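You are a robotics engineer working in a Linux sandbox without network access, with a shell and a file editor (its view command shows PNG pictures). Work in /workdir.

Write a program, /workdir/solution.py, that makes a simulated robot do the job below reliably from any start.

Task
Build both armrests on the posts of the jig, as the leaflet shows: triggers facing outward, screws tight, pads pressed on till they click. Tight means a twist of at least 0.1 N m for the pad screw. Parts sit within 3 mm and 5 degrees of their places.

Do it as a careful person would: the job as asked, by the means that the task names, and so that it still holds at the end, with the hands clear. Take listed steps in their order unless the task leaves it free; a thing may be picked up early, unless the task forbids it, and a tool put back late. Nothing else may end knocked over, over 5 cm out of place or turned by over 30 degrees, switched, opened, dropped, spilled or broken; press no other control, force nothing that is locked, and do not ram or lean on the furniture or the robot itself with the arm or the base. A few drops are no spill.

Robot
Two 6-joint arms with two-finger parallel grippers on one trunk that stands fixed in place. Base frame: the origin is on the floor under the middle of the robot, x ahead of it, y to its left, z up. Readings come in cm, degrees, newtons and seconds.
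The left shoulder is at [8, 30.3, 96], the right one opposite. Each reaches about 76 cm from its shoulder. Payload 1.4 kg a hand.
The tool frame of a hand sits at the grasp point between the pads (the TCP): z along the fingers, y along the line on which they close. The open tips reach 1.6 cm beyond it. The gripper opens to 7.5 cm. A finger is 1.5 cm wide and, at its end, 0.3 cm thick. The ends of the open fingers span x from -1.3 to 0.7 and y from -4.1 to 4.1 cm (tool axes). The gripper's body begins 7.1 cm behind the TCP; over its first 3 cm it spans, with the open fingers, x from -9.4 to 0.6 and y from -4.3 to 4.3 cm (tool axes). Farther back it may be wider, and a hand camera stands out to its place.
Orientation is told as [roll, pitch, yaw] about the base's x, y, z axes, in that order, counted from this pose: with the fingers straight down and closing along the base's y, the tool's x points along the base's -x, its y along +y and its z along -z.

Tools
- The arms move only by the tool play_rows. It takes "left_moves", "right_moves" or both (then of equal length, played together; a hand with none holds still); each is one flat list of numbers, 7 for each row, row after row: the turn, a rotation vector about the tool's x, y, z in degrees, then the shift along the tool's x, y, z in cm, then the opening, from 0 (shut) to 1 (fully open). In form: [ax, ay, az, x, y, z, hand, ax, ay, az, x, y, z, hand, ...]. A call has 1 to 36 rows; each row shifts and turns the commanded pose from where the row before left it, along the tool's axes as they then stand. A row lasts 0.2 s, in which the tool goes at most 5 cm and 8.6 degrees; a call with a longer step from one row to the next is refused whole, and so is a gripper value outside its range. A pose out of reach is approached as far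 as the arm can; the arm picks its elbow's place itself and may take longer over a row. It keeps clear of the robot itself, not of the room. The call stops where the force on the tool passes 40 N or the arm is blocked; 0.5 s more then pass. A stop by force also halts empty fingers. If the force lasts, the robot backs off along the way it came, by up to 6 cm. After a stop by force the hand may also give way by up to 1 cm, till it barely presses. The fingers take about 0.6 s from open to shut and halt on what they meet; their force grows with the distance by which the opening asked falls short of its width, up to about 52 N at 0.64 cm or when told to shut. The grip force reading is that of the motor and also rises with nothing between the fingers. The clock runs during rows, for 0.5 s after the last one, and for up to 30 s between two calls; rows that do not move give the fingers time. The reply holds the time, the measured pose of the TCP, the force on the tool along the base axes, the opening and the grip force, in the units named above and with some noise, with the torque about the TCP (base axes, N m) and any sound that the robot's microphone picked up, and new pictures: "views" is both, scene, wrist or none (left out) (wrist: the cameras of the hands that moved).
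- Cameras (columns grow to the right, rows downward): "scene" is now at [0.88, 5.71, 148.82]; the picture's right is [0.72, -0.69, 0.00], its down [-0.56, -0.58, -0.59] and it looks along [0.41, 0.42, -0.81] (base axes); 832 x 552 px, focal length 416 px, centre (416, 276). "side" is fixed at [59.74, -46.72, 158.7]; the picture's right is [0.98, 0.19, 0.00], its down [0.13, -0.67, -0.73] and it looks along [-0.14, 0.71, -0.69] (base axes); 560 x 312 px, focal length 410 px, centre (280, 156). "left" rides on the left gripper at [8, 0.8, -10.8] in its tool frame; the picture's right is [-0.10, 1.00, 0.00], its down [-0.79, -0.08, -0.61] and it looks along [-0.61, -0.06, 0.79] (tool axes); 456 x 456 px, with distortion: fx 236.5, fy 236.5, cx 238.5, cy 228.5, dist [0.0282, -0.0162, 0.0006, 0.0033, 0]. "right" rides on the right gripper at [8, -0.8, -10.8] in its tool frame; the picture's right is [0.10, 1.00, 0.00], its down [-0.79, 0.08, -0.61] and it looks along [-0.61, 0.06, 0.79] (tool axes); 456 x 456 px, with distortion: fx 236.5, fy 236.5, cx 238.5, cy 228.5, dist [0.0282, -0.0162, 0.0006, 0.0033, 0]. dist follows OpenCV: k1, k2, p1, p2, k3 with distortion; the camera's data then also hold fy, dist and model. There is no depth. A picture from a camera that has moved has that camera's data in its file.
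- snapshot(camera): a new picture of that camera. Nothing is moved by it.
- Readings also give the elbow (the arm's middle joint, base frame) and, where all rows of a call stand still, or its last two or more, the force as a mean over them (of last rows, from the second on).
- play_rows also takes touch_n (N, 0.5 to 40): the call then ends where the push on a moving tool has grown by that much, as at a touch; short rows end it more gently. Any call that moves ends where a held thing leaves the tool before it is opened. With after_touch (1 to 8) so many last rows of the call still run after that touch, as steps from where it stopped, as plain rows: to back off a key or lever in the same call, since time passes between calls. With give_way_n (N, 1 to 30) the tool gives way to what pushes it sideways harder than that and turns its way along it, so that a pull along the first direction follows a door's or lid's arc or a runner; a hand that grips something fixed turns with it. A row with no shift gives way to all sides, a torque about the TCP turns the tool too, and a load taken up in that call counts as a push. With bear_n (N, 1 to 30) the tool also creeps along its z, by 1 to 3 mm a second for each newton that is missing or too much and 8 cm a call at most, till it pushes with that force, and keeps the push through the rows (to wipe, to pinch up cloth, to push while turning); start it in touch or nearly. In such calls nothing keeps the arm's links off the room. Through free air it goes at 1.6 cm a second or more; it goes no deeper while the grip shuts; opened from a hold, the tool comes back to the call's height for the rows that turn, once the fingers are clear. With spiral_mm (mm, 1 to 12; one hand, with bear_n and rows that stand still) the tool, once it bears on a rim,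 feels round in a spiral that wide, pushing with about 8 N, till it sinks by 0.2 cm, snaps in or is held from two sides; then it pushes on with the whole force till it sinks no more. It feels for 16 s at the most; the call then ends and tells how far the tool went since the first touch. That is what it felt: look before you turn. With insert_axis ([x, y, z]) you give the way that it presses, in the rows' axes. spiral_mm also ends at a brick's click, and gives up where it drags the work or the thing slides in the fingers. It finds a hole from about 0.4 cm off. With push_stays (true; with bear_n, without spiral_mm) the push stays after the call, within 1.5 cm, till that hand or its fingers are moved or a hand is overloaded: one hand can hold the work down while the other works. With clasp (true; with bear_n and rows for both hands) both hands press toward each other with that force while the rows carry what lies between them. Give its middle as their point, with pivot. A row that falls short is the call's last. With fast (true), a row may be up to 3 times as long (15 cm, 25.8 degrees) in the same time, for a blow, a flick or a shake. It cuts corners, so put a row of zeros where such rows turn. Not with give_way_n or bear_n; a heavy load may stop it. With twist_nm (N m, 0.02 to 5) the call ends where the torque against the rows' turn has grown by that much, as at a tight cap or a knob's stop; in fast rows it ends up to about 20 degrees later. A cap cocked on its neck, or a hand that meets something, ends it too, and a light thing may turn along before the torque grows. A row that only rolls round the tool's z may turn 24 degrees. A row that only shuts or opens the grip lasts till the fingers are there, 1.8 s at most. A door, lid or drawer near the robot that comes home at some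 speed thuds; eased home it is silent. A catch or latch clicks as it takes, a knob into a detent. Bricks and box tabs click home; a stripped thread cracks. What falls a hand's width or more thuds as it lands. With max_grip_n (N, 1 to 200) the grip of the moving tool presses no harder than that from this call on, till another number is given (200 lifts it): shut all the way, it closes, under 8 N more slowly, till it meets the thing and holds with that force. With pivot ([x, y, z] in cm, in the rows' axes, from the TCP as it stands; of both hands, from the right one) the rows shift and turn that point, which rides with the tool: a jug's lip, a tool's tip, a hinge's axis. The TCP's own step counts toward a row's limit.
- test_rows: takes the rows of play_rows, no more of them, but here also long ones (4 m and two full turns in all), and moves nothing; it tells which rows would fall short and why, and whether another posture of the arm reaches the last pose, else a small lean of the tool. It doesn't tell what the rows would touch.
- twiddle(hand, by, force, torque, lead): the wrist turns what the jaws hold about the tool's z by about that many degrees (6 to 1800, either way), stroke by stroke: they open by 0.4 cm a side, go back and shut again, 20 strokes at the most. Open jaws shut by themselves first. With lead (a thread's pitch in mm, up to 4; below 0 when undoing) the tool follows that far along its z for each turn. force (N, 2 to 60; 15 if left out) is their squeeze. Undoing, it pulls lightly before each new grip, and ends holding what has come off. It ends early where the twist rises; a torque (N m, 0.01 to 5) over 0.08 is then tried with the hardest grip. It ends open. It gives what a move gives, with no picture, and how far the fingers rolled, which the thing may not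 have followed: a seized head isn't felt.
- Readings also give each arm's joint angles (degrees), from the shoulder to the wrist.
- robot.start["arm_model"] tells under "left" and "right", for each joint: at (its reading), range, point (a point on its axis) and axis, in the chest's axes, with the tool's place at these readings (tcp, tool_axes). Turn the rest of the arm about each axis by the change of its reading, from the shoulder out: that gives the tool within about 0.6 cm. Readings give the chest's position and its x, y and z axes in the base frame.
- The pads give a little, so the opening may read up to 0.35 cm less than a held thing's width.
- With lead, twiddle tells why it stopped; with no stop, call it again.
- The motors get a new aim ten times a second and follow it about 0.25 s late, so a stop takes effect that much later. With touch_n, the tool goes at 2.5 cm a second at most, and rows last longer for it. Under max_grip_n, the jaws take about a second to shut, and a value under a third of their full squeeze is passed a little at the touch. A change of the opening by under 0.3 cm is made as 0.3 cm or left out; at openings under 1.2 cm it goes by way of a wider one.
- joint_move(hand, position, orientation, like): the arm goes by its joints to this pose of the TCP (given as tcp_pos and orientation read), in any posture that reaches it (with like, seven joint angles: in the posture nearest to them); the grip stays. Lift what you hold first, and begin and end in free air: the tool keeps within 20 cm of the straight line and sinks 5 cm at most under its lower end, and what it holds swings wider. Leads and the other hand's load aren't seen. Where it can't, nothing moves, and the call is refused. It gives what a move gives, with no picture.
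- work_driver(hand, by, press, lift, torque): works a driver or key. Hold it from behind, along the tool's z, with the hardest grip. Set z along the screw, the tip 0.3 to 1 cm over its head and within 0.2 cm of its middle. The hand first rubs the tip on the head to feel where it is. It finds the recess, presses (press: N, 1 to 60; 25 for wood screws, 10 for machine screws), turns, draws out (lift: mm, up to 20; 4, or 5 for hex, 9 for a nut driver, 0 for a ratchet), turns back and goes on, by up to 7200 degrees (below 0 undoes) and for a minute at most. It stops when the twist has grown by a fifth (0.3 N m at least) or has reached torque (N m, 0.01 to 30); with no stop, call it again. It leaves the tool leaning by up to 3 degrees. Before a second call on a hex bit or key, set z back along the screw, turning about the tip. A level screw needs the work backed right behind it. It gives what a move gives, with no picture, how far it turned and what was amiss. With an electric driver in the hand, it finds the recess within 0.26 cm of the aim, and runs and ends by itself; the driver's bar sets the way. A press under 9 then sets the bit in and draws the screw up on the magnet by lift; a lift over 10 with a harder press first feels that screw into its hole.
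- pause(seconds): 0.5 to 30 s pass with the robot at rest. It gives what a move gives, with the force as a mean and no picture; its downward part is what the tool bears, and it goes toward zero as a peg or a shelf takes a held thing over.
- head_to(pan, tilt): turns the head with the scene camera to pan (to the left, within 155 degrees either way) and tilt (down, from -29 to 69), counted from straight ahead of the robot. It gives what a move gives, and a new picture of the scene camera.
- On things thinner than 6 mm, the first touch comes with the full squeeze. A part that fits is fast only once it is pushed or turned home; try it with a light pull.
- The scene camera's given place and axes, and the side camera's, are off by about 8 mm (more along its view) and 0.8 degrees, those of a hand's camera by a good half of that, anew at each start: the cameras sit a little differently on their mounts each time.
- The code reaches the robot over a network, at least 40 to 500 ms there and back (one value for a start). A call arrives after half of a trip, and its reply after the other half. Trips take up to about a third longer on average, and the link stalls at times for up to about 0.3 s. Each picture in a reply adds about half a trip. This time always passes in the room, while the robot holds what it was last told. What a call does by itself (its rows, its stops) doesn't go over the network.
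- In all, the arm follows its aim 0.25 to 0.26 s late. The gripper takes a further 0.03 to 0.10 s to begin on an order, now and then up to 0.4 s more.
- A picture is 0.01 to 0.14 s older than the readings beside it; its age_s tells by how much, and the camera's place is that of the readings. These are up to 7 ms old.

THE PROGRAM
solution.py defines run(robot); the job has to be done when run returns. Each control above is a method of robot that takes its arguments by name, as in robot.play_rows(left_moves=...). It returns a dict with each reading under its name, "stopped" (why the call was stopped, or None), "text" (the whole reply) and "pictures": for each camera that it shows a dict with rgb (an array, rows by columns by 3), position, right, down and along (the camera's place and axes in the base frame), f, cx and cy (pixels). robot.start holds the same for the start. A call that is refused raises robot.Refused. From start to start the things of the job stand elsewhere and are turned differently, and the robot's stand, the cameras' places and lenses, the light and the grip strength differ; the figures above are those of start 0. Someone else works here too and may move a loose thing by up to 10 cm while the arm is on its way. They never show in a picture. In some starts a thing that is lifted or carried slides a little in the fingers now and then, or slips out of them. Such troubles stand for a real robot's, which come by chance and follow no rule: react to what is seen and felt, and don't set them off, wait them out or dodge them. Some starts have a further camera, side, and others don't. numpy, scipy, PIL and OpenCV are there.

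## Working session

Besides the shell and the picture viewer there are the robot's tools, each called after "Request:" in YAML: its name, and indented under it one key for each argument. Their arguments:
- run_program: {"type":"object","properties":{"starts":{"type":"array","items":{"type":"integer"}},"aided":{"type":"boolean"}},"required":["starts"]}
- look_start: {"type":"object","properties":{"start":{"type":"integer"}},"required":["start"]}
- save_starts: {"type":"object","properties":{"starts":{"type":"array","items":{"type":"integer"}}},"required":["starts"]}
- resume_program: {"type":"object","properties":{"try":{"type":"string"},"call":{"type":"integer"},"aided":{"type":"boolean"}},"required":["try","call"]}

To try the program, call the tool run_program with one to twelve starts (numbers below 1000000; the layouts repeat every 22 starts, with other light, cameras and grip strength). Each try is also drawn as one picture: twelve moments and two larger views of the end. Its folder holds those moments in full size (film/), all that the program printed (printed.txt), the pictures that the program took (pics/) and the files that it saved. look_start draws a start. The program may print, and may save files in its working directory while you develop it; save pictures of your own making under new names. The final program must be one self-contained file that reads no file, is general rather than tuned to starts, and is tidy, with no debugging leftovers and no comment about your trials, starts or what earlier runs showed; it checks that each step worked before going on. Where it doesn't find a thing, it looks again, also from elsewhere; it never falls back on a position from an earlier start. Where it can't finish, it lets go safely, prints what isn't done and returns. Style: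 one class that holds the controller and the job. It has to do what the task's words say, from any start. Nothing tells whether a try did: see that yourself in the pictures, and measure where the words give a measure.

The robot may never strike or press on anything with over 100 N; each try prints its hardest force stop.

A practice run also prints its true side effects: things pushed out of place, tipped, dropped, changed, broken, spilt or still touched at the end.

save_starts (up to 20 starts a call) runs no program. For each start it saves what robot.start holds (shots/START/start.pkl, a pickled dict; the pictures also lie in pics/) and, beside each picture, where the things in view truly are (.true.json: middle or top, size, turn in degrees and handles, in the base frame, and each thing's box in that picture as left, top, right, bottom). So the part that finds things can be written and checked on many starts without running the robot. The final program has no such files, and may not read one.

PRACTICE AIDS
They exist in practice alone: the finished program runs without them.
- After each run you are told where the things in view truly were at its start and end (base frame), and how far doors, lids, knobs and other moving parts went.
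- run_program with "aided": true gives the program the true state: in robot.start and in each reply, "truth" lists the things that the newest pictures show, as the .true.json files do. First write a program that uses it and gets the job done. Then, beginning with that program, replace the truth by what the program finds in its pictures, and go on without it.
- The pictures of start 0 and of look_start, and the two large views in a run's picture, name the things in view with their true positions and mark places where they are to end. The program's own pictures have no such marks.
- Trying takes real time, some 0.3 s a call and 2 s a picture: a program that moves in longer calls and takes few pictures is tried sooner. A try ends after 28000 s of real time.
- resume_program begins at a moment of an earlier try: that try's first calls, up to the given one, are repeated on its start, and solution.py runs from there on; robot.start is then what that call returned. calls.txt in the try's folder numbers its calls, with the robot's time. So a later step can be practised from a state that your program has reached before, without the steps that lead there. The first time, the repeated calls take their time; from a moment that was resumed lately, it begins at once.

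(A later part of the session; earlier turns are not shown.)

```bash
cd /workdir; cat > x3.py <<'E'
from x1 import *
from t6 import jac
K=np.radians([80,80,80,10,10,10])
def txt(D): print([l for l in D.reply['text'].split('\n') if not l.startswith(('left_','right_','chest','head','time','right joints','left joints'))],D.reply['right_wrist_force'],D.reply['right_opening'])
def ff(q,p,f): 
    T=forward(-1,q);f=np.array(f,float);return jac(-1,q).T@np.r_[f,np.cross((apply(T,p)-T[:3,3])/100,f)]/K
def run(robot):
    D,L,R=setup(robot);R.offset[0]+=.3
    try:
        D.park(L)
        d=D.driver;G=pinch(0,0,11.5,0,56)
        T=d.pose@G
        D.travel(R,T@shift(z=-6));D.line(R,T);D.settle(R,T,tolerance=(.1,.1,.1,1,1,1));st(D,R,T,'at')
        D.jaws(R,0);D.play(R,[R.read]);st(D,R,T,'shut');R.held,R.grip=d,inv(D.tool(R))@d.pose
        T0=R.read_pose.copy();com=apply(R.grip,[0,0,14])
        for k in range(1,9):
            q=inverse(-1,shift(z=k)@T0);way=np.sign(q-R.read)
            D.play(R,[q+ff(q,com,[0,0,3])+way*R.play],hold=2);print(k,R.read-q,R.read_pose[:3,3]-T0[:3,3],to_step(inv(T0)@R.read_pose)[3:],D.reply['right_wrist_force'])
            if R.read_pose[2,3]-T0[2,3]<k-2.5: return
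        D.tell('held','driver',d.pose[:3,3],'right')
        S=flat(58,-8,15,75.2)@G
        D.travel(R,shift(z=10)@S);D.line(R,shift(z=1.2)@S);D.settle(R,shift(z=.5)@S,tolerance=(.1,.1,.1,1,1,1));D.tell('held','driver',d.pose[:3,3],'right')
        print('hover call',D.n,'aim-read',R.aim-R.read,ff(R.read,com,[0,0,1]))
        D.line(R,shift(z=-.5)@S,learn=0,step=.3);a0=R.read.copy();tip=R.grip[:3,3]
        for F in (0,4,8,12):
            D.play(R,[a0+ff(a0,tip,[0,0,-F])],hold=6,views='wrist' if F==12 else 'none');txt(D);st(D,R,S,'press %d'%F)
        D.play(R,[a0]);D.line(R,shift(z=.8)@S);D.settle(R,shift(z=.6)@S,tolerance=(.1,.1,.1,1,1,1))
        try: D.call('work_driver',hand='right',by=1800,press=10,lift=4);txt(D);st(D,R,S,'worked')
        except robot.Refused as e: print('refused',e)
    finally: D.save()
E
sed -i 's/x4/x3/' solution.py
```

```text
(no output)
```

Request:
run_program:
  starts: [14]
  aided: true

```text
start 14: the program ran to its end; ended at 73 s after 41 calls; force stops 0; side effects: ar drivers power is still touched; picture: runs/020_start14/film.png
truly, at the start (base frame, cm): arm column middle [54.2, 31.7, 78.2], turned -125.0 degrees; height trigger middle [42.3, 20.0, 74.8], turned -30.0 degrees; trigger spring middle [31.6, 13.2, 74.9], turned 105.0 degrees; pad plate middle [57.7, 21.4, 74.5], turned -102.0 degrees; arm column middle [57.4, -16.2, 78.2], turned 69.0 degrees; height trigger middle [43.8, -16.8, 74.8], turned 89.0 degrees; trigger spring middle [41.7, -26.1, 74.9], turned -49.0 degrees; pad plate middle [54.7, -25.4, 74.5], turned -86.0 degrees; pad screw middle [66.5, 13.4, 74.4], turned -91.0 degrees; pad screw middle [43.6, 14.0, 74.4], turned 78.0 degrees; arm pad middle [55.8, 49.9, 75.4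], turned -115.0 degrees; pad screw middle [38.6, -12.0, 74.4], turned -152.0 degrees; arm pad middle [40.0, -36.8, 75.4], turned 82.0 degrees; short gas lift middle [36.6, 76.5, 84.1], turned -90.0 degrees; edge strip middle [54.1, -44.0, 74.4], turned -90.0 degrees; back slat middle [55.6, -49.0, 75.4], turned 0.0 degrees
truly, at the end (base frame, cm): arm column middle [54.2, 31.7, 78.2], turned -125.0 degrees; height trigger middle [42.3, 20.0, 74.8], turned -30.0 degrees; trigger spring middle [31.6, 13.2, 74.9], turned 105.0 degrees; pad plate middle [57.7, 21.4, 74.5], turned -102.0 degrees; arm column middle [57.4, -16.2, 78.2], turned 69.0 degrees; height trigger middle [43.8, -16.8, 74.8], turned 89.0 degrees; pad plate middle [54.7, -25.4, 74.5], turned -86.0 degrees; pad screw middle [66.5, 13.4, 74.4], turned -91.0 degrees; pad screw middle [43.6, 14.0, 74.4], turned 78.0 degrees; arm pad middle [55.8, 49.9, 75.4], turned -115.0 degrees; arm pad middle [40.0, -36.8, 75.4], turned 82.0 degrees; electric cross screwdriver middle [59.5, -5.0, 89.7], turned -76.0 degrees; way bar (green end pushed in: it drives in; red: o middle [57.2, -6.2, 85.3], slid to 0.5 (shut -0.5, open 0.5); electric cross screwdriver shaft middle [55.7, -7.3, 80.3], turned to -4207.9 degrees (shut 0.0, open 360.0); cross screwdriver middle [70.0, -22.3, 84.1], turned -90.0 degrees; leaflet middle [83.1, 18.0, 87.3], turned -82.0 degrees
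truly, parts that move: electric cross screwdriver shaft turns from 0 (shut) to 360 (open) degrees: 0 at the start, -4207.9 to 0 on the way, -4207.9 at the end; way bar (green end pushed in: it drives in; red: o slides from -5 (shut) to 5 (open) mm: 5 at the start, 5 to 5 on the way, 5 at the end
7 at err [ 0.05 -0.04  0.05] [-0.98  0.28  0.24] w 7.5 F [2.5, 0.5, 1.2]
9 shut err [ 0.1  -0.27 -0.08] [-0.65  0.08  0.5 ] w 4.22 F [0.7, -0.2, 0.9]
1 [-0.07  0.41  0.36 -0.75  0.11  0.07] [ 0.07 -0.09  0.51] [ 0.17 -0.01  0.11] [2.8, 1.0, -5.6]
2 [ 0.02  0.56  1.05 -1.52 -0.09 -0.02] [0.01 0.05 1.06] [-0.08  0.1  -0.05] [-0.3, -0.3, -5.9]
3 [-0.18  0.72  0.39 -0.67  0.15  0.09] [ 0.07 -0.23  2.11] [0.38 0.4  0.08] [-1.2, 0.3, -5.3]
4 [-0.02  0.45  0.69 -0.74 -0.14 -0.05] [-0.03  0.01  3.21] [-0.05  0.41 -0.14] [-1.1, -0.5, -5.6]
5 [-0.01 -0.02  1.57 -1.24 -0.04 -0.02] [-0.12 -0.04  4.23] [ 0.03  0.31 -0.09] [-0.6, -0.4, -5.4]
6 [ 0.02 -0.05  1.48 -1.2   0.09  0.02] [-0.08 -0.03  5.32] [ 0.12  0.2  -0.04] [-2.0, -1.1, -5.7]
7 [-0.29 -0.04  0.72 -0.3  -0.29 -0.15] [-0.03 -0.28  6.59] [ 0.03  0.41 -0.08] [-6.7, -2.2, -4.4]
8 [-0.   -0.23  1.55 -1.14 -0.15  0.11] [-0.07  0.03  7.45] [-0.12  0.2   0.07] [-5.8, -1.5, -4.2]
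18 held ([70.0, -13.6, 97.2], -89.0, 1)
27 held ([58.3, -7.3, 90.8], -74.0, 3)
hover call 27 aim-read [-0.03  0.97  0.38  1.06 -0.43  0.39] [ 0.   -0.4  -0.3  -1.08  0.06  0.02]
[] [-2.7, -0.9, -1.3] 4.18
29 press 0 err [0.92 0.49 1.44] [-0.44 -2.59  0.21] w 4.18 F [-2.7, -0.9, -1.3]
[] [-1.7, -0.1, 5.1] 4.18
30 press 4 err [0.85 0.47 1.26] [-0.43 -2.28  0.18] w 4.18 F [-1.7, -0.1, 5.1]
[] [-1.5, -1.7, 7.3] 4.18
31 press 8 err [0.82 0.19 1.07] [ 0.02 -1.76 -0.33] w 4.18 F [-1.5, -1.7, 7.3]
   call 32 stopped stopped in row 7 (right hand): the arm was blocked; the commanded pose is now the measured one []
['stops so far: 1', 'stopped in row 7 (right hand): the arm was blocked; the commanded pose is now the measured one'] [0.1, 0.7, 2.6] 4.18
32 press 12 err [ 1.2  -0.81  1.36] [ 2.65 -2.16 -1.78] w 4.18 F [0.1, 0.7, 2.6]
   call 41 stopped the bit has left its recess []
['stops so far: 1', 'turned: 0.0', 'stopped: the bit has left its recess'] [6.3, 3.4, 2.3] 4.18
41 worked err [1.51 2.3  0.63] [ 7.63 25.26 -3.43] w 4.18 F [6.3, 3.4, 2.3]
```

```bash
cd /workdir; python3 - <<'E'
import pickle
L=pickle.load(open('runs/020_start14/log.pkl','rb'))
for i,(c,k,d,s) in enumerate(L):
    if i>=17:
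        print(i,c,d.get('time_s'),[ (t['name'][-6:],t['centre'],t.get('tilt'),{a:b for a,b in t.items() if a not in('name','centre','size','yaw','tilt','foot_top_z','box')}) for t in d.get('truth',[]) if 'electric' in t['name']],[l for l in d['text'].split('\n') if not l.startswith(('left','right','chest','head','time','stops so','stopped in'))])
E
python3 lp.py 020_start14 3 1.5 0 456 0 456 18 27 32
```

```text
17 play_rows 24.4 [('driver', [70.0, -13.6, 97.2], 1, {}), (' shaft', [70.1, -13.7, 86.8], None, {'moves': 'turns', 'axis': [-0.02, 0.01, 1.0], 'pivot': [70.2, -13.7, 81.9], 'now': 0.0, 'shut_open': [0.0, 360.0]})] []
18 snapshot None [('driver', [70.0, -13.6, 97.2], 1, {}), (' shaft', [70.1, -13.7, 86.8], None, {'moves': 'turns', 'axis': [-0.02, 0.01, 1.0], 'pivot': [70.2, -13.7, 81.9], 'now': 0.0, 'shut_open': [0.0, 360.0]})] ['taken']
19 play_rows 26.4 [('driver', [56.6, -7.8, 96.4], 4, {}), (' shaft', [56.0, -8.3, 86.0], None, {'moves': 'turns', 'axis': [0.06, 0.05, 1.0], 'pivot': [55.7, -8.5, 81.1], 'now': 0.0, 'shut_open': [0.0, 360.0]})] []
20 play_rows 28.4 [('driver', [58.1, -7.4, 90.8], 2, {}), (' shaft', [58.5, -7.6, 80.4], None, {'moves': 'turns', 'axis': [-0.03, 0.02, 1.0], 'pivot': [58.6, -7.7, 75.5], 'now': 0.0, 'shut_open': [0.0, 360.0]})] []
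21 play_rows 29.2 [('driver', [58.2, -7.3, 90.8], 3, {}), (' shaft', [58.8, -7.4, 80.4], None, {'moves': 'turns', 'axis': [-0.06, 0.01, 1.0], 'pivot': [59.1, -7.5, 75.5], 'now': 0.0, 'shut_open': [0.0, 360.0]})] []
22 play_rows 30.0 [('driver', [58.2, -7.3, 90.8], 3, {}), (' shaft', [58.8, -7.4, 80.4], None, {'moves': 'turns', 'axis': [-0.06, 0.01, 1.0], 'pivot': [59.1, -7.5, 75.5], 'now': 0.0, 'shut_open': [0.0, 360.0]})] []
23 play_rows 30.8 [('driver', [58.2, -7.3, 90.8], 3, {}), (' shaft', [58.8, -7.4, 80.4], None, {'moves': 'turns', 'axis': [-0.05, 0.01, 1.0], 'pivot': [59.1, -7.5, 75.5], 'now': 0.0, 'shut_open': [0.0, 360.0]})] []
24 play_rows 31.6 [('driver', [58.2, -7.3, 90.8], 3, {}), (' shaft', [58.8, -7.4, 80.4], None, {'moves': 'turns', 'axis': [-0.05, 0.01, 1.0], 'pivot': [59.1, -7.5, 75.5], 'now': -0.0, 'shut_open': [0.0, 360.0]})] []
25 play_rows 32.4 [('driver', [58.3, -7.3, 90.8], 3, {}), (' shaft', [58.8, -7.4, 80.4], None, {'moves': 'turns', 'axis': [-0.05, 0.01, 1.0], 'pivot': [59.1, -7.5, 75.5], 'now': -0.0, 'shut_open': [0.0, 360.0]})] []
26 play_rows 33.2 [('driver', [58.3, -7.3, 90.8], 3, {}), (' shaft', [58.8, -7.4, 80.4], None, {'moves': 'turns', 'axis': [-0.05, 0.01, 1.0], 'pivot': [59.1, -7.5, 75.5], 'now': -0.0, 'shut_open': [0.0, 360.0]})] []
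27 snapshot None [('driver', [58.3, -7.3, 90.8], 3, {}), (' shaft', [58.8, -7.4, 80.4], None, {'moves': 'turns', 'axis': [-0.05, 0.01, 1.0], 'pivot': [59.1, -7.5, 75.5], 'now': -0.0, 'shut_open': [0.0, 360.0]})] ['taken']
28 play_rows 35.3 [('driver', [58.7, -7.1, 90.8], 4, {}), (' shaft', [59.4, -7.1, 80.4], None, {'moves': 'turns', 'axis': [-0.07, 0.0, 1.0], 'pivot': [59.7, -7.1, 75.5], 'now': -97.3, 'shut_open': [0.0, 360.0]})] []
29 play_rows 37.3 [('driver', [58.7, -7.1, 90.8], 4, {}), (' shaft', [59.4, -7.1, 80.4], None, {'moves': 'turns', 'axis': [-0.07, 0.0, 1.0], 'pivot': [59.7, -7.1, 75.5], 'now': -143.7, 'shut_open': [0.0, 360.0]})] []
30 play_rows 39.3 [('driver', [58.7, -7.1, 90.8], 4, {}), (' shaft', [59.4, -7.1, 80.4], None, {'moves': 'turns', 'axis': [-0.06, 0.0, 1.0], 'pivot': [59.7, -7.1, 75.5], 'now': -269.5, 'shut_open': [0.0, 360.0]})] []
31 play_rows 41.2 [('driver', [58.9, -7.8, 90.8], 4, {}), (' shaft', [59.6, -7.9, 80.4], None, {'moves': 'turns', 'axis': [-0.07, 0.01, 1.0], 'pivot': [59.9, -7.9, 75.5], 'now': -1167.7, 'shut_open': [0.0, 360.0]})] []
32 play_rows 43.7 [('driver', [59.1, -8.7, 90.7], 5, {}), (' shaft', [59.9, -9.2, 80.4], None, {'moves': 'turns', 'axis': [-0.07, 0.05, 1.0], 'pivot': [60.2, -9.5, 75.5], 'now': -3029.0, 'shut_open': [0.0, 360.0]})] []
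33 play_rows 44.6 [('driver', [59.1, -8.4, 90.8], 4, {}), (' shaft', [59.8, -8.7, 80.4], None, {'moves': 'turns', 'axis': [-0.07, 0.03, 1.0], 'pivot': [60.1, -8.9, 75.5], 'now': -3029.1, 'shut_open': [0.0, 360.0]})] []
34 play_rows 45.5 [('driver', [58.6, -7.9, 90.8], 3, {}), (' shaft', [59.2, -8.2, 80.4], None, {'moves': 'turns', 'axis': [-0.06, 0.02, 1.0], 'pivot': [59.5, -8.3, 75.5], 'now': -3029.1, 'shut_open': [0.0, 360.0]})] []
35 play_rows 46.3 [('driver', [58.5, -7.7, 90.8], 3, {}), (' shaft', [59.1, -7.8, 80.4], None, {'moves': 'turns', 'axis': [-0.06, 0.01, 1.0], 'pivot': [59.4, -7.8, 75.5], 'now': -3068.7, 'shut_open': [0.0, 360.0]})] []
36 play_rows 47.1 [('driver', [58.4, -7.4, 90.8], 3, {}), (' shaft', [58.9, -7.4, 80.4], None, {'moves': 'turns', 'axis': [-0.05, -0.01, 1.0], 'pivot': [59.1, -7.4, 75.5], 'now': -3158.1, 'shut_open': [0.0, 360.0]})] []
37 play_rows 47.9 [('driver', [58.1, -7.4, 90.8], 3, {}), (' shaft', [58.7, -7.3, 80.4], None, {'moves': 'turns', 'axis': [-0.05, -0.01, 1.0], 'pivot': [58.9, -7.3, 75.5], 'now': -3247.4, 'shut_open': [0.0, 360.0]})] []
38 play_rows 48.7 [('driver', [58.1, -7.4, 90.8], 3, {}), (' shaft', [58.7, -7.3, 80.4], None, {'moves': 'turns', 'axis': [-0.05, -0.01, 1.0], 'pivot': [58.9, -7.2, 75.5], 'now': -3353.8, 'shut_open': [0.0, 360.0]})] []
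39 play_rows 49.5 [('driver', [58.1, -7.3, 90.8], 3, {}), (' shaft', [58.6, -7.3, 80.4], None, {'moves': 'turns', 'axis': [-0.05, -0.01, 1.0], 'pivot': [58.9, -7.2, 75.5], 'now': -3500.8, 'shut_open': [0.0, 360.0]})] []
40 play_rows 50.3 [('driver', [58.1, -7.3, 90.8], 3, {}), (' shaft', [58.6, -7.3, 80.4], None, {'moves': 'turns', 'axis': [-0.05, 0.0, 1.0], 'pivot': [58.9, -7.2, 75.5], 'now': -3669.8, 'shut_open': [0.0, 360.0]})] []
41 work_driver 73.2 [('driver', [59.5, -5.0, 89.7], 26, {}), (' shaft', [55.7, -7.3, 80.3], None, {'moves': 'turns', 'axis': [0.37, 0.23, 0.9], 'pivot': [53.9, -8.5, 75.9], 'now': -4207.9, 'shut_open': [0.0, 360.0]})] ['turned: 0.0', 'stopped: the bit has left its recess']
```

View /workdir/v/a.png

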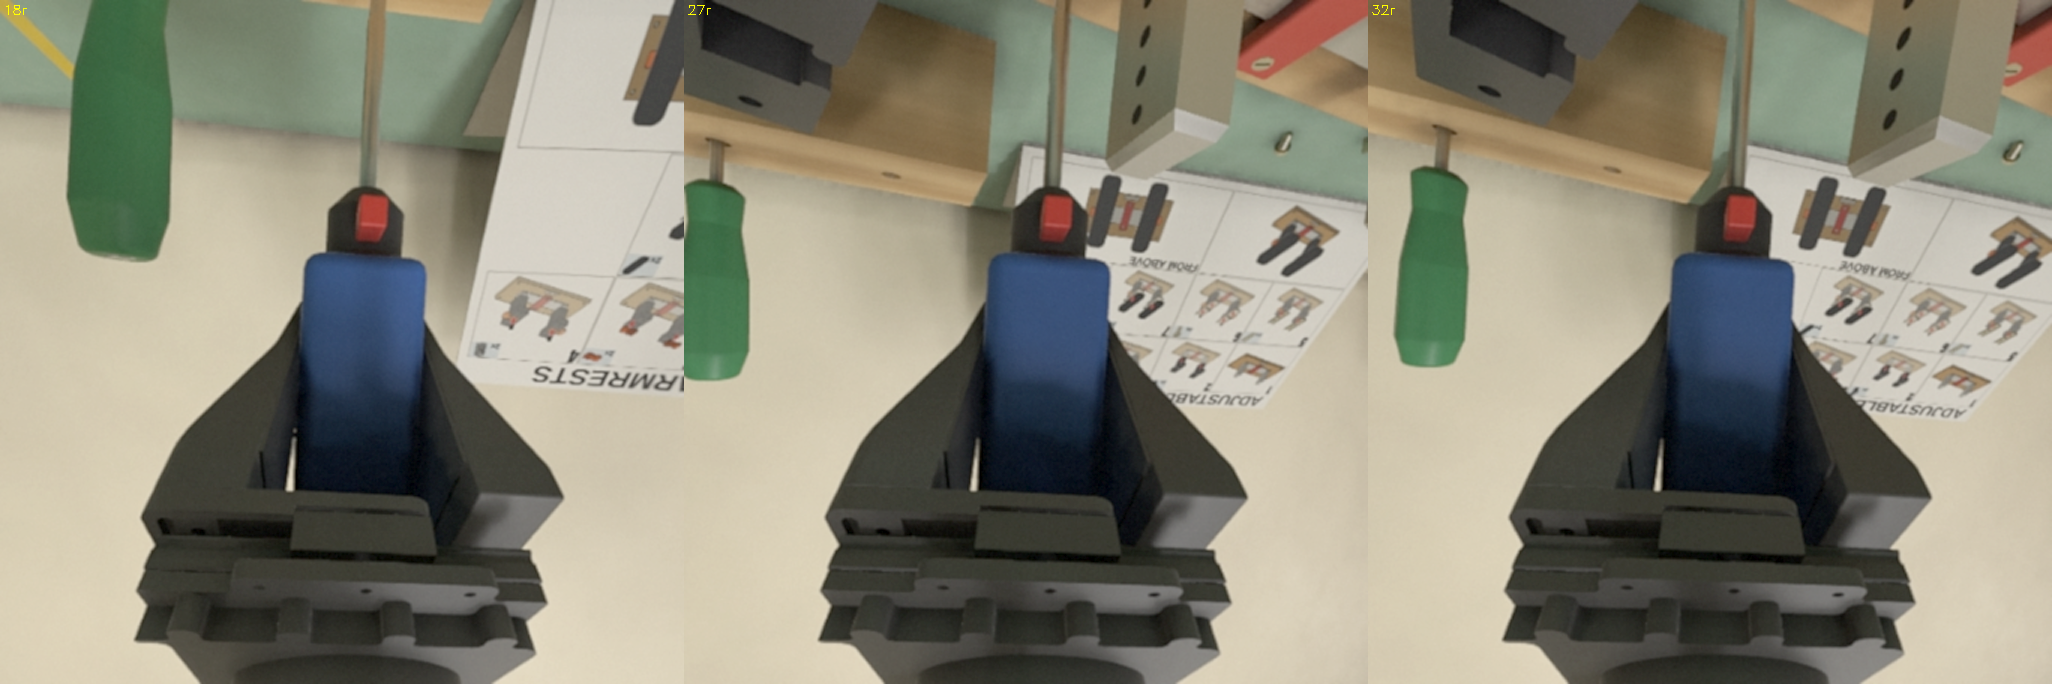

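```bash
cd /workdir; cat > sw.py <<'E'
from dv import *
from types import SimpleNamespace
RUNS={int(p.split('start')[1]):p for p in sorted(glob.glob('/workdir/runs/01[456]_start*')) if int(p.split('start')[1]) not in (3,9,17)}
class Replay(ArmrestBuilder):
    """state of a logged run at any call"""
    def __init__(s,path):
        s.L=pickle.load(open(path+'/log.pkl','rb'));s.M=pickle.load(open(path+'/marks.pkl','rb'))
        super().__init__(Record(start=s.L[0][2]))
    def goto(s,i):
        d=s.L[i][2];st=s.L[i][3];s.reply=d
        for h,a in s.arms.items(): a.read,a.slack,a.width=st[h]['read'],st[h]['slack'],st[h]['width']
    def view(s,i,hand):
        s.goto(i)
        if hand=='scene':
            p=s.reply['pictures']['scene'];return make_view(p,body('block',picture_pose(p)),s.robot_bodies()[1])
        return s.views(s.arms[hand])[0]
E
cat > t8.py <<'E'
from sw import *
ims=[]
for n in (1,5):
  R=Replay(RUNS[n])
  for m in [m for m in R.M if m[1]=='jig' and m[2]=='right'][:4]:
    v=R.view(m[0],'right');F=[p for p in v.robot_parts if p.kind=='finger' and p.parent is v.hand]
    v.camera.sigma=[.5,.5,.5,.6,.6,.6]
    r=fit([(v,f) for f in F],[],(8,6,4,3,2,2),12);print(n,R.arms['right'].width,r.ravel(),v.camera.step,np.sqrt(np.diag(v.camera.covariance)))
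    ims.append(overlay(v,F,[],box=(70,170,410,400),sc=1.5,gam=.5))
tile(ims,4)
E
python3 t8.py
```

```text
1 7.5 [61.    0.75 63.    0.76] [-0.19  0.15 -0.37  0.2  -0.22  0.03] [0.11 0.07 0.04 0.32 0.41 0.17]
1 4.5 [60.    0.63 61.    0.75] [-0.16  0.1  -0.32  0.09 -0.31  0.1 ] [0.1  0.08 0.06 0.36 0.39 0.22]
1 2.0 [60.    0.75 46.    0.85] [-0.13  0.04 -0.23 -0.1  -0.4   0.42] [0.08 0.09 0.09 0.39 0.34 0.26]
1 0.6 [59.    0.66 38.    0.66] [-0.07  0.06 -0.17  0.01 -0.63  0.2 ] [0.09 0.1  0.24 0.4  0.37 0.31]
5 7.49 [68.    0.76 67.    0.72] [-0.18  0.07  0.45 -0.36 -0.29 -0.13] [0.1  0.06 0.03 0.28 0.39 0.16]
5 4.51 [67.    0.7  65.    0.68] [-0.22 -0.02  0.44 -0.72 -0.1  -0.18] [0.09 0.07 0.05 0.33 0.38 0.2 ]
5 1.98 [62.    0.73 49.    0.82] [-0.16  0.01  0.48 -0.6  -0.36  0.08] [0.08 0.08 0.09 0.38 0.33 0.24]
5 0.61 [61.    0.77 41.    0.63] [-0.07  0.04  0.23 -0.61 -0.78  0.26] [0.08 0.09 0.23 0.4  0.35 0.27]
```

View /workdir/v/a.png

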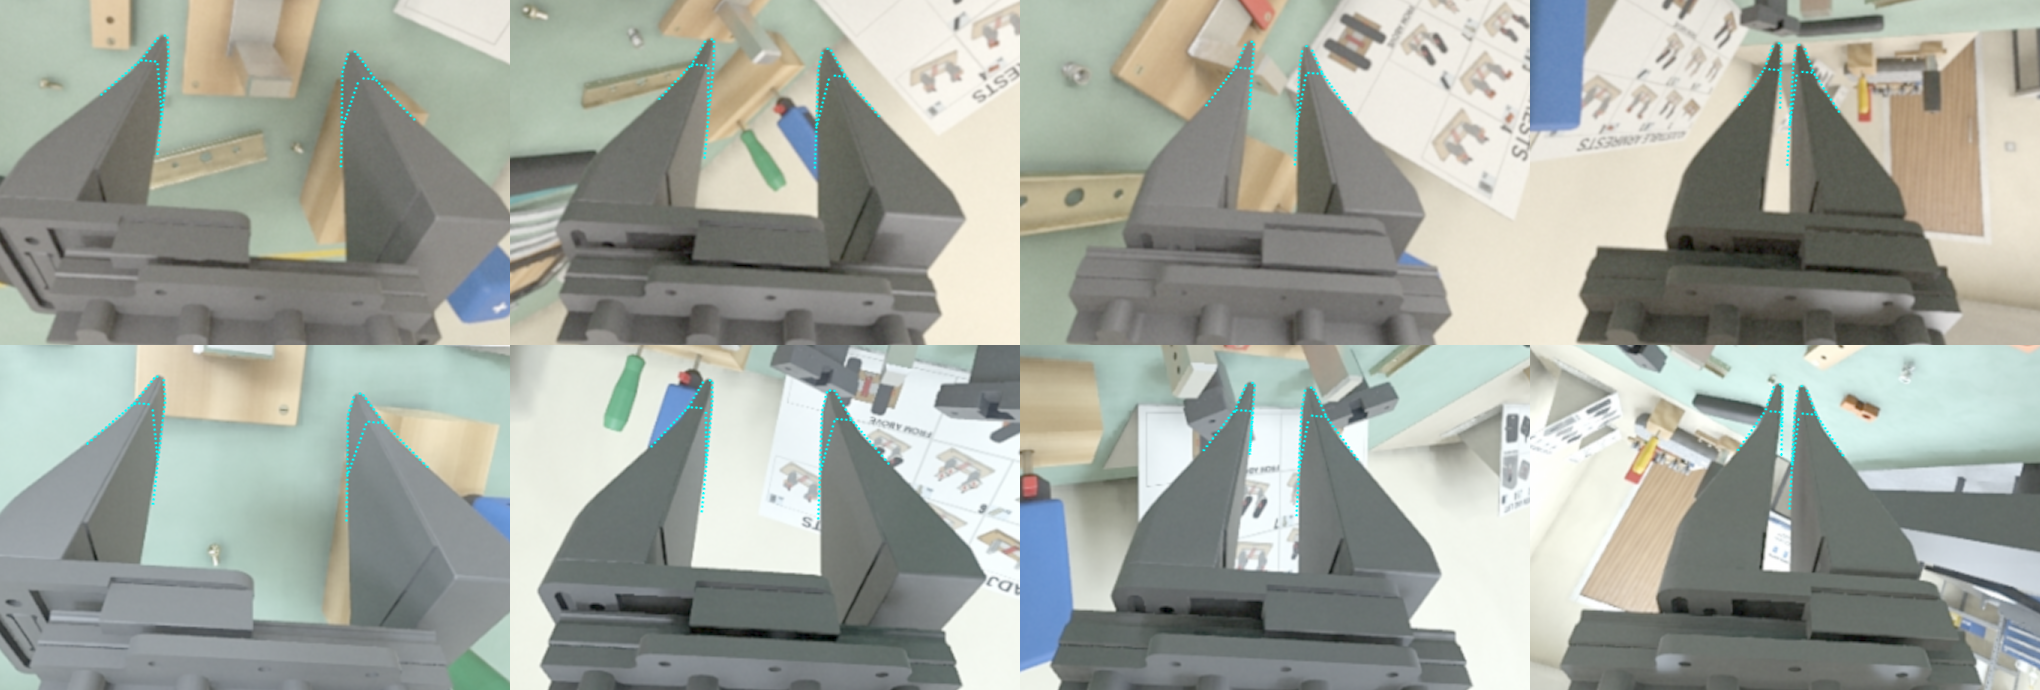

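```bash
cd /workdir; cat > t9.py <<'E'
from sw import *
import time
def red_spot(view,near):
    r,g,b=np.moveaxis(view.rgb,2,0)
    n,lab,st,cen=cv2.connectedComponentsWithStats(((r>1.7*g)&(r>60)&(g<1.35*b+5)).astype(np.uint8))
    ok=[k for k in range(1,n) if st[k,4]>150 and norm(cen[k]-near)<70]
    if not ok: return None
    return np.average(cen[ok],0,st[ok,4])
def locate(view,J):
    c=apply(J,[0,0,2.3]);eye=world(view.camera);spot=red_spot(view,project(view,c));best=None
    d=np.zeros(3) if spot is None else on_plane(view,spot,c[2])-c
    for turn,slide in ((0,10),(4,10),(-4,10),(0,20),(8,14),(-8,14)):
        j=body('jig',shift(*d)@J@rot(Z,turn),sigma=[2,2,2,4,4,4])
        seen,share=fit([(view,j)],[j],(10,8,6,4,3,2,2),slide)[0]
        if best is None or share>best[0]: best=share,seen,j,turn
        if share>.72: break
    return best
OUT={}
for n,p in RUNS.items():
    R=Replay(p);v=R.view(R.M[2][0],'scene');j=R.find_jig(v);T=world(j);e=world(v.camera)[:3,3];pp=e+(T[:3,3]-e)*(TABLE-e[2])/(T[2,3]-e[2]);J=flat(*pp[:2],yaw_of(T))
    OUT[n]=dict(J=J,head=inv(T)@world(v.camera),head0=world(v.camera),views=[]);t=time.time();sh=[]
    for m in R.M:
        if m[1]=='jig':
            v=R.view(m[0],m[2]);share,seen,j,turn=locate(v,J);a=R.arms[m[2]];sh.append(int(share*100))
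            OUT[n]['views'].append(dict(i=m[0],hand=m[2],read=a.read,slack=a.slack,mount=a.mount,seen=inv(world(v.camera))@world(j),cov=j.covariance,share=share,n=seen))
    print(n,J[:2,3],yaw_of(J).round(1),sh,round(time.time()-t,1))
pickle.dump(OUT,open('jigviews.pkl','wb'))
E
python3 t9.py
```

```text
0 [46.23 36.62] 45.3 [95, 51, 91, 87, 88, 47, 90, 96, 87, 87, 87, 62, 83, 87, 89, 75, 78, 92, 87, 90] 2.7
1 [53.89 -3.07] -0.1 [93, 46, 50, 87, 39, 85, 92, 91, 91, 85, 97, 88, 88, 89, 87, 91, 45, 88, 83, 89] 2.9
10 [56.07 -3.74] 0.1 [98, 89, 85, 91, 84, 39, 82, 83, 35, 89, 93, 47, 40, 83, 73, 87, 84, 35, 87, 86] 3.3
11 [55.66 -1.67] 0.2 [93, 34, 35, 90, 31, 69, 86, 83, 90, 87, 93, 93, 82, 92, 83, 62, 87, 86, 86, 92] 3.2
12 [ 59.62 -12.96] 0.2 [90, 49, 48, 92, 87, 85, 85, 53, 89, 88, 92, 90, 84, 82, 82, 87, 90, 84, 87, 84] 2.4
2 [56.03 -3.13] -0.1 [98, 87, 86, 92, 87, 84, 90, 84, 86, 87, 92, 82, 86, 85, 89, 90, 47, 81, 90, 82] 2.2
4 [62.19  2.27] 0.4 [99, 87, 87, 38, 91, 79, 90, 81, 86, 84, 85, 86, 42, 51, 84, 91, 84, 89, 82, 41] 2.6
5 [56.44 -2.77] 0.2 [98, 87, 88, 48, 87, 62, 49, 46, 85, 87, 92, 83, 90, 91, 88, 92, 80, 88, 88, 91] 2.8
6 [56.56  7.08] 0.2 [91, 89, 90, 91, 96, 88, 90, 91, 88, 86, 89, 79, 40, 29, 90, 89, 89, 88, 31, 44] 2.7
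7 [56.72 -7.58] 0.3 [98, 87, 81, 88, 89, 76, 85, 88, 85, 51, 92, 88, 78, 72, 84, 88, 83, 90, 88, 86] 2.0
8 [55.25 -3.14] -0.0 [98, 89, 88, 63, 86, 90, 87, 52, 79, 91, 90, 50, 80, 84, 82, 82, 85, 51, 86, 85] 3.2
13 [55.2  6.7] 0.1 [96, 87, 87, 29, 86, 91, 90, 88, 87, 88, 90, 90, 84, 76, 89, 88, 87, 90, 92, 88] 1.7
14 [54.5   1.22] 0.1 [94, 51, 89, 91, 87, 95, 89, 85, 87, 85, 96, 86, 81, 89, 83, 58, 86, 92, 89, 83] 2.2
15 [54.81 -2.1 ] 0.0 [96, 63, 89, 83, 80, 52, 88, 91, 87, 84, 90, 89, 88, 67, 94, 91, 87, 82, 86, 86] 2.9
16 [55.93  6.39] -0.7 [91, 59, 48, 86, 95, 88, 88, 90, 93, 92, 94, 86, 60, 87, 80, 88, 41, 87, 48, 40] 3.7
18 [48.09 37.86] 45.3 [92, 91, 90, 92, 90, 88, 87, 88, 87, 88, 86, 80, 88, 51, 91, 90, 41, 49, 58, 45] 3.0
19 [55.43 -3.15] -0.2 [98, 84, 89, 90, 88, 89, 47, 82, 76, 89, 94, 29, 37, 85, 35, 62, 50, 40, 34, 93] 3.8
20 [56.39 -7.74] -0.5 [97, 54, 90, 91, 88, 41, 45, 47, 46, 40, 93, 91, 45, 49, 86, 84, 83, 89, 91, 82] 3.8
21 [56.05 17.59] -0.2 [92, 37, 49, 84, 89, 90, 87, 59, 80, 56, 90, 79, 41, 84, 67, 85, 86, 88, 89, 87] 3.4
```

```bash
cd /workdir; cat > t10.py <<'E'
from sw import *
from scipy.optimize import least_squares
OUT=pickle.load(open('jigviews.pkl','rb'))
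def loads(side,q):
    # lever arms (dm) of the arm's masses about joints 2,3,4,5
    u,f,w,t=link_poses(side,q);d=u[...,:3,1]
    cm=[(apply(u,[0,0,13]),1.4,0),(apply(f,[-5,0,12]),1.0,1),(apply(w,[0,0,4]),.45,2),(apply(t,[-3.5,0,-11]),1.1,4)]
    axes=[(u[...,:3,3],d,0),(f[...,:3,3],d,1),(w[...,:3,3],d,2),(apply(w,[0,0,7.4]),-side*w[...,:3,0],3),(apply(t,[-4.4,0,0]),-side*t[...,:3,2],4)]
    return np.stack([np.zeros(q.shape[:-1])]+[sum(m*9.81*(np.cross(c-p,[0,0,-1])*ax).sum(-1)/100 for c,m,k in cm if k>=j) for p,ax,j in axes],-1)
def solve(n,flex,back,sig,ret=False):
    O=OUT[n];V=[v for v in O['views'] if v['share']>.72];res=[]
    A={h:[v for v in V if v['hand']==h] for h in SIDES}
    pre={h:(np.array([v['read'] for v in A[h]]),np.array([v['slack'] for v in A[h]]),np.array([v['seen'] for v in A[h]])) for h in SIDES}
    def errs(x):
        J=O['J']@flat(*x[:3],0);E=[]
        for k,h in enumerate(SIDES):
            p=x[3+12*k:15+12*k];q,s,seen=pre[h];q=q+p[:6]+s*back+flex*loads(SIDES[h],q)
            D=inv(J)@forward(SIDES[h],q)@A[h][0]['mount']@from_step(p[6:])@seen
            E.append(np.c_[D[:,:3,3],Rotation.from_matrix(D[:,:3,:3]).as_rotvec(degrees=True)])
        return np.vstack(E)
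    W=np.array([np.linalg.cholesky(np.linalg.inv(v['cov']+np.diag(sig**2))).T for h in SIDES for v in A[h]])
    pr=np.r_[2,2,1,np.tile([1.5]*6+[.5]*3+[.5]*3,2)]
    r=least_squares(lambda x:np.r_[(W@errs(x)[...,None]).ravel(),x/pr],np.zeros(27),method='lm',max_nfev=150)
    return r,errs(r.x)
if __name__=='__main__':
  sig=np.array([.04,.04,.04,.1,.1,.1])
  def ev(flex,back,tag):
    R=[solve(n,np.array(flex),back,sig) for n in OUT];E=np.vstack([e for r,e in R]);print(tag,flex,back,'cost',round(sum(r.cost for r,e in R)),'rms',np.round(E.std(0),3),flush=True);return R
  ev([0]*6,0,'');ev([0]*6,1,'')
  for f in ([0,.05,0,0,0,0],[0,.05,.05,0,0,0],[0,.05,.05,.2,.2,.2],[0,.1,.1,.2,.2,.2],[0,.05,.05,.5,.5,.5]): R=ev(f,1,'')
E
time python3 t10.py
```

```text
 [0, 0, 0, 0, 0, 0] 0 cost 4117 rms [0.09 0.11 0.09 0.23 0.19 0.17]
 [0, 0, 0, 0, 0, 0] 1 cost 3862 rms [0.09 0.08 0.09 0.23 0.2  0.17]
 [0, 0.05, 0, 0, 0, 0] 1 cost 4796 rms [0.1  0.09 0.12 0.24 0.22 0.19]
 [0, 0.05, 0.05, 0, 0, 0] 1 cost 4684 rms [0.09 0.09 0.12 0.24 0.22 0.18]
 [0, 0.05, 0.05, 0.2, 0.2, 0.2] 1 cost 4263 rms [0.08 0.09 0.11 0.24 0.21 0.17]
 [0, 0.1, 0.1, 0.2, 0.2, 0.2] 1 cost 5614 rms [0.09 0.09 0.14 0.26 0.24 0.19]
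 [0, 0.05, 0.05, 0.5, 0.5, 0.5] 1 cost 4089 rms [0.07 0.09 0.1  0.26 0.23 0.16]
real	0m27.004s
user	0m27.142s
sys	0m0.031s
```

```bash
cd /workdir; cat > t11.py <<'E'
from t10 import *
sig=np.array([.03,.03,.03,.06,.06,.06])
D={}
for n,O in OUT.items():
    r,e=solve(n,np.zeros(6),1,sig);x=r.x;J=O['J']@flat(*x[:3],0);V=[v for h in SIDES for v in O['views'] if v['share']>.72 and v['hand']==h]
    L=pickle.load(open(RUNS[n]+'/log.pkl','rb'));rows=[]
    for v,err in zip(V,e):
        h=v['hand'];k=list(SIDES).index(h);s=SIDES[h];p=x[3+12*k:15+12*k];q=v['read']+p[:6]+v['slack'];M=v['mount']@from_step(p[6:])
        W=np.linalg.cholesky(np.linalg.inv(v['cov']+np.diag(sig**2))).T
        f=lambda q=q,M=M,B=np.eye(4),J=J,seen=v['seen']:W@to_step(inv(J)@B@forward(s,q)@M@seen)
        d=lambda **k:(f(**k)-f())/1e-3
        I=np.eye(6)*1e-3;B0=shift(6,30*s,96)
        hist=np.array([l[3][h]['read'] for l in L[1:v['i']+1]])
        aim=L[v['i']][3][h]['aim']
        sc=v['seen'].copy();sc[2,3]*=1.00001
        rows.append(dict(k=k,r=f(),Jq=np.array([d(q=q+i) for i in I]).T,JM=np.array([d(M=M@from_step(i)) for i in I]).T,JJ=np.array([d(J=J@from_step(i)) for i in I]).T,JB=np.array([d(B=B0@from_step(i)@inv(B0)) for i in I]).T,
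            q=q,load=loads(s,q),way=np.sign(hist[-1]-hist[-2]),lag=aim-v['read'],x=x,W=W,Jf=d(seen=sc)[:,None]))
    D[n]=rows
pickle.dump(D,open('lin.pkl','wb'))
E
cat > t12.py <<'E'
import pickle,numpy as np
from scipy.linalg import block_diag
np.set_printoptions(precision=3,suppress=True,linewidth=200)
D=pickle.load(open('lin.pkl','rb'))
def perarm(f): return lambda r:np.hstack([f(r)*(r['k']==k) for k in (0,1)])
def test(tag,local=(),glob=(),show=True):
    N=0;g=0;cost=0;ld=0;keep=[]
    for n,rows in D.items():
        x=rows[0]['x'];blocks=[(lambda r:r['JJ'][:,[0,1,5]],np.array([2,2,1])),(perarm(lambda r:np.hstack([r['Jq'],r['JM']])),np.tile([1.5]*6+[.5]*6,2))]+[(perarm(f),np.tile(s,2)) for f,s in local]
        A=np.vstack([np.hstack([f(r) for f,s in blocks]) for r in rows]);s=np.concatenate([s for f,s in blocks]);b=np.concatenate([r['r'] for r in rows]);x0=np.r_[x,np.zeros(len(s)-27)]
        b=b-A@x0;C=np.eye(len(b))+(A*s**2)@A.T;Ci=np.linalg.inv(C);ld+=np.linalg.slogdet(C)[1]/2
        G=np.vstack([np.hstack([f(r) for f in glob]+[np.zeros((6,1))]) for r in rows]);N=N+G.T@Ci@G;g=g+G.T@Ci@b;cost+=b@Ci@b/2;keep.append((A,s,Ci,b,G))
    N=N+1e-3*np.eye(len(N));p=-np.linalg.solve(N,g);cost+=p@g/2
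    print(tag,'cost',round(cost),'nll',round(cost+ld),'n/2',sum(len(r) for r in D.values())*3,p[:-1] if show else '')
    return [-(s**2*(A.T@(Ci@(b+G@p)))) for A,s,Ci,b,G in keep]
flex=lambda r:r['Jq']*r['load'];way=lambda r:r['Jq']*r['way'];sg=lambda r:r['Jq']*np.tanh(r['load']*10);gain=lambda r:r['Jq']*(r['q']-[0,50,80,20,90,0])/57
if __name__=='__main__':
  test('base')
  for t,f in dict(flex=flex,way=way,sign=sg,gain=gain,lag=lambda r:r['Jq']*r['lag'],base=lambda r:r['JB'],focal=lambda r:r['Jf']).items(): test('G '+t,glob=[f])
  for t,f,s in (('flex',flex,[.05]*3+[.3]*3),('way',way,[.1]*6),('sign',sg,[.2]*6),('gain',gain,[.5]*6),('base',lambda r:r['JB'],[.3]*6),('focal',lambda r:r['Jf'],[.5]),('sincos',lambda r:np.hstack([r['Jq']*np.sin(np.radians(r['q'])),r['Jq']*np.cos(np.radians(r['q']))]),[.5]*12)): test('L '+t,local=[(f,s)])
E
python3 t11.py; python3 t12.py
```

```text
base cost 6755 nll 8527 n/2 909 []
G flex cost 6176 nll 7948 n/2 909 [-0.    -0.016  0.095  0.214 -0.073 -0.356]
G way cost 5465 nll 7237 n/2 909 [ 0.093 -0.028  0.028 -0.003  0.025 -0.055]
G sign cost 6386 nll 8158 n/2 909 [-0.     0.517 -0.01   0.237  0.023 -0.034]
G gain cost 6013 nll 7785 n/2 909 [ 0.302  0.025  0.049 -0.151  0.074 -0.048]
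G lag cost 6166 nll 7938 n/2 909 [ 0.162 -0.051 -0.007 -0.014  0.005 -0.143]
G base cost 4628 nll 6399 n/2 909 [ 0.02   0.391 -0.661 -0.02  -0.782 -0.314]
G focal cost 6744 nll 8516 n/2 909 [0.271]
L flex cost 5567 nll 7499 n/2 909 []
L way cost 4626 nll 6748 n/2 909 []
L sign cost 6044 nll 7953 n/2 909 []
L gain cost 4826 nll 7060 n/2 909 []
L base cost 3435 nll 5390 n/2 909 []
L focal cost 6599 nll 8391 n/2 909 []
L sincos cost 4170 nll 6584 n/2 909 []
```

```bash
cd /workdir; python3 - <<'E'
s=open('t11.py').read()
s=s.replace("            q=q,load","            JL=[np.array([d(B=F@from_step(i)@inv(F)) for i in I]).T for F in (*link_poses(s,q)[:3],link_poses(s,q)[2]@shift(z=7.4)@rot(X,s*(90-q[4])))],side=s,\n            q=q,load")
open('t11.py','w').write(s)
s=open('t12.py').read()
s=s.replace("def test(tag,local=(),glob=(),show=True):","def test(tag,local=(),glob=(),show=True,shared=()):").replace("for f,s in local]\n","for f,s in local]+[(f,np.array(s)) for f,s in shared]\n")
open('t12.py','w').write(s)
E
python3 t11.py; cat > t13.py <<'E'
from t12 import *
G=[flex,way]
test('G',glob=G)
X=test('jig6',glob=G,shared=[(lambda r:r['JJ'][:,2:5],[.5]*3)]);print(np.array(X)[:,-3:].T)
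X=test('base',glob=G,local=[(lambda r:r['JB'],[.5]*6)]);print(np.array(X)[:,-12:].mean(0),np.array(X)[:,-12:].std(0))
for k in range(4):
    X=test('link%d'%k,glob=G,local=[(lambda r:r['JL'][k],[.3]*6)],show=0);print(np.array(X)[:,-12:].mean(0),np.array(X)[:,-12:].std(0))
E
python3 t13.py
```

```text
G cost 5151 nll 6923 n/2 909 [-0.     0.001  0.068  0.239 -0.06  -0.451  0.084 -0.018  0.032  0.015  0.008 -0.061]
jig6 cost 2681 nll 4579 n/2 909 [-0.     0.037  0.031  0.306  0.735  0.369  0.074 -0.024  0.003 -0.005 -0.016 -0.066]
[[-0.185 -0.372 -0.696 -0.387 -0.235 -0.481 -0.036 -0.316 -0.457 -0.604  0.02  -0.223 -0.651 -0.5   -0.822 -0.154 -0.598  0.009 -0.255]
 [ 0.572 -0.032  0.232  0.086 -0.111 -0.04  -0.153  0.09   0.184  0.104  0.352 -0.074  0.083 -0.088 -0.037  0.492 -0.164 -0.245  0.079]
 [ 0.788  0.871  1.051  1.397  0.843  1.138  0.755  1.072  1.12   1.231  0.814  0.902  1.453  1.404  1.388  0.639  1.239  0.893  1.236]]
base cost 2156 nll 4179 n/2 909 [-0.     0.032  0.022  0.279  0.577  0.353  0.075 -0.026  0.002 -0.005 -0.011 -0.06 ]
[-0.091  0.034 -0.543  0.061 -0.972 -0.01   0.095 -0.021 -0.522 -0.118 -0.974 -0.013] [0.398 0.166 0.267 0.239 0.296 0.109 0.396 0.178 0.303 0.233 0.377 0.089]
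link0 cost 4329 nll 6357 n/2 909 
[ 0.051 -0.116 -0.104 -0.071  0.009  0.131  0.043  0.115 -0.115  0.096  0.014  0.01 ] [0.056 0.155 0.215 0.171 0.007 0.309 0.054 0.142 0.21  0.124 0.014 0.151]
link1 cost 4212 nll 6265 n/2 909 
[-0.012 -0.13   0.099  0.018 -0.008  0.113 -0.065  0.15   0.105  0.007 -0.001 -0.138] [0.183 0.13  0.16  0.167 0.018 0.199 0.181 0.189 0.147 0.113 0.023 0.162]
link2 cost 4474 nll 6459 n/2 909 
[ 0.058 -0.12   0.125  0.014 -0.009 -0.039  0.148  0.044  0.134  0.016  0.02   0.075] [0.254 0.239 0.191 0.066 0.096 0.23  0.167 0.138 0.243 0.064 0.094 0.114]
link3 cost 3340 nll 5309 n/2 909 
[ 0.223 -0.222 -0.002 -0.006 -0.28   0.046  0.297  0.295  0.004  0.028 -0.208 -0.011] [0.164 0.167 0.16  0.063 0.154 0.069 0.17  0.155 0.162 0.056 0.12  0.078]
```

```bash
cd /workdir; cat > t13.py <<'E'
from t12 import *
JB=lambda r:r['JB'];mir=lambda r:np.array([1,r['side'],1,r['side'],1,r['side']])
G=[flex,way,JB];B=[(JB,[.2]*6)];S=[(lambda r:r['JJ'][:,2:5],[.3]*3)]
test('G',glob=G)
test('G+S',glob=G,shared=S)
test('G+B',glob=G,local=B)
X=test('G+B+S',glob=G,local=B,shared=S);print(np.array(X).mean(0),np.array(X).std(0))
for k in range(4): test('Glink%d'%k,glob=G+[lambda r:r['JL'][k]*mir(r)],local=B,shared=S)
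for k in range(4): test('Llink%d'%k,glob=G,local=B+[(lambda r:r['JL'][k],[.15]*6)],shared=S,show=0)
for t,f,s in (('flex',flex,[.02]*3+[.3]*3),('way',way,[.05]*6),('sign',sg,[.1]*6),('gain',gain,[.3]*6),('focal',lambda r:r['Jf'],[.5]),('sincos',lambda r:np.hstack([r['Jq']*np.sin(np.radians(r['q'])),r['Jq']*np.cos(np.radians(r['q']))]),[.3]*12)):
    test('L '+t,glob=G,local=B+[(f,s)],shared=S,show=0);test('G '+t,glob=G+[f],local=B,shared=S,show=0)
E
python3 t13.py
```

```text
G cost 2937 nll 4709 n/2 909 [-0.     0.037  0.027  0.323  0.763  0.341  0.073 -0.022  0.006 -0.001 -0.017 -0.065  0.061  0.371 -0.557 -0.015 -1.107 -0.295]
G+S cost 2636 nll 4506 n/2 909 [-0.     0.037  0.032  0.307  0.763  0.396  0.074 -0.024  0.003 -0.005 -0.016 -0.066  0.076  0.376 -0.564 -0.026 -1.113 -0.293]
G+B cost 2161 nll 4067 n/2 909 [-0.     0.037  0.022  0.3    0.701  0.443  0.074 -0.026  0.001 -0.005 -0.014 -0.06   0.088  0.346 -0.591 -0.022 -1.099 -0.266]
G+B+S cost 2127 nll 4080 n/2 909 [-0.     0.036  0.024  0.296  0.707  0.447  0.074 -0.026  0.    -0.006 -0.014 -0.06   0.091  0.341 -0.584 -0.013 -1.101 -0.264]
[-0.012 -0.11  -0.384 -0.011  0.356 -0.177  0.164 -0.248 -0.864  0.175 -0.012 -0.003 -0.07   0.1    0.151 -0.011  0.379 -0.077  0.985  0.274  0.168 -0.021 -0.013  0.088 -0.033  0.059  0.075 -0.015
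  0.018 -0.002  0.022  0.001  0.     0.015 -0.018  0.002 -0.022 -0.001 -0.     0.    -0.007  0.009] [1.265 1.431 1.296 1.578 0.349 0.641 2.738 1.577 1.789 0.285 0.189 0.608 0.295 0.209 0.221 1.359 0.444 0.428 2.569 1.583 1.974 0.251 0.353 0.581 0.275 0.333 0.221 0.108 0.152 0.132 0.188 0.212 0.028
 0.108 0.155 0.118 0.191 0.249 0.024 0.157 0.138 0.152]
Glink0 cost 2120 nll 4073 n/2 909 [-0.     0.035  0.026  0.292  0.713  0.441  0.073 -0.027 -0.001 -0.007 -0.014 -0.06   0.086  0.341 -0.59  -0.014 -1.105 -0.265  0.072 -0.015  0.008  0.009  0.234  0.034]
Glink1 cost 2117 nll 4069 n/2 909 [-0.     0.033  0.024  0.279  0.694  0.433  0.073 -0.027 -0.001 -0.007 -0.014 -0.059  0.131  0.345 -0.631 -0.014 -1.094 -0.265 -0.259 -0.009 -0.101  0.01   0.451 -0.014]
Glink2 cost 2115 nll 4068 n/2 909 [-0.     0.03   0.027  0.229  0.732  0.503  0.074 -0.027 -0.001 -0.007 -0.012 -0.059  0.095  0.351 -0.643 -0.019 -1.101 -0.272  0.022 -0.026 -0.107 -0.014  0.619  0.01 ]
Glink3 cost 2112 nll 4065 n/2 909 [-0.     0.035  0.018  0.283  0.614  0.519  0.071 -0.026  0.001 -0.006 -0.016 -0.057  0.106  0.343 -0.556 -0.014 -1.016 -0.268  0.035 -0.008  0.023 -0.026 -0.059  0.395]
Llink0 cost 1852 nll 3943 n/2 909 
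Llink1 cost 1946 nll 4053 n/2 909 
Llink2 cost 1948 nll 4006 n/2 909 
Llink3 cost 2006 nll 4047 n/2 909 
L flex cost 1995 nll 4043 n/2 909 
G flex cost 2127 nll 4080 n/2 909 
L way cost 1781 nll 3937 n/2 909 
G way cost 2127 nll 4080 n/2 909 
L sign cost 1989 nll 4010 n/2 909 
G sign cost 2031 nll 3984 n/2 909 
L gain cost 1807 nll 4074 n/2 909 
G gain cost 2090 nll 4043 n/2 909 
L focal cost 2092 nll 4063 n/2 909 
G focal cost 2120 nll 4073 n/2 909 
L sincos cost 1552 nll 3927 n/2 909 
G sincos cost 2046 nll 3999 n/2 909 
```

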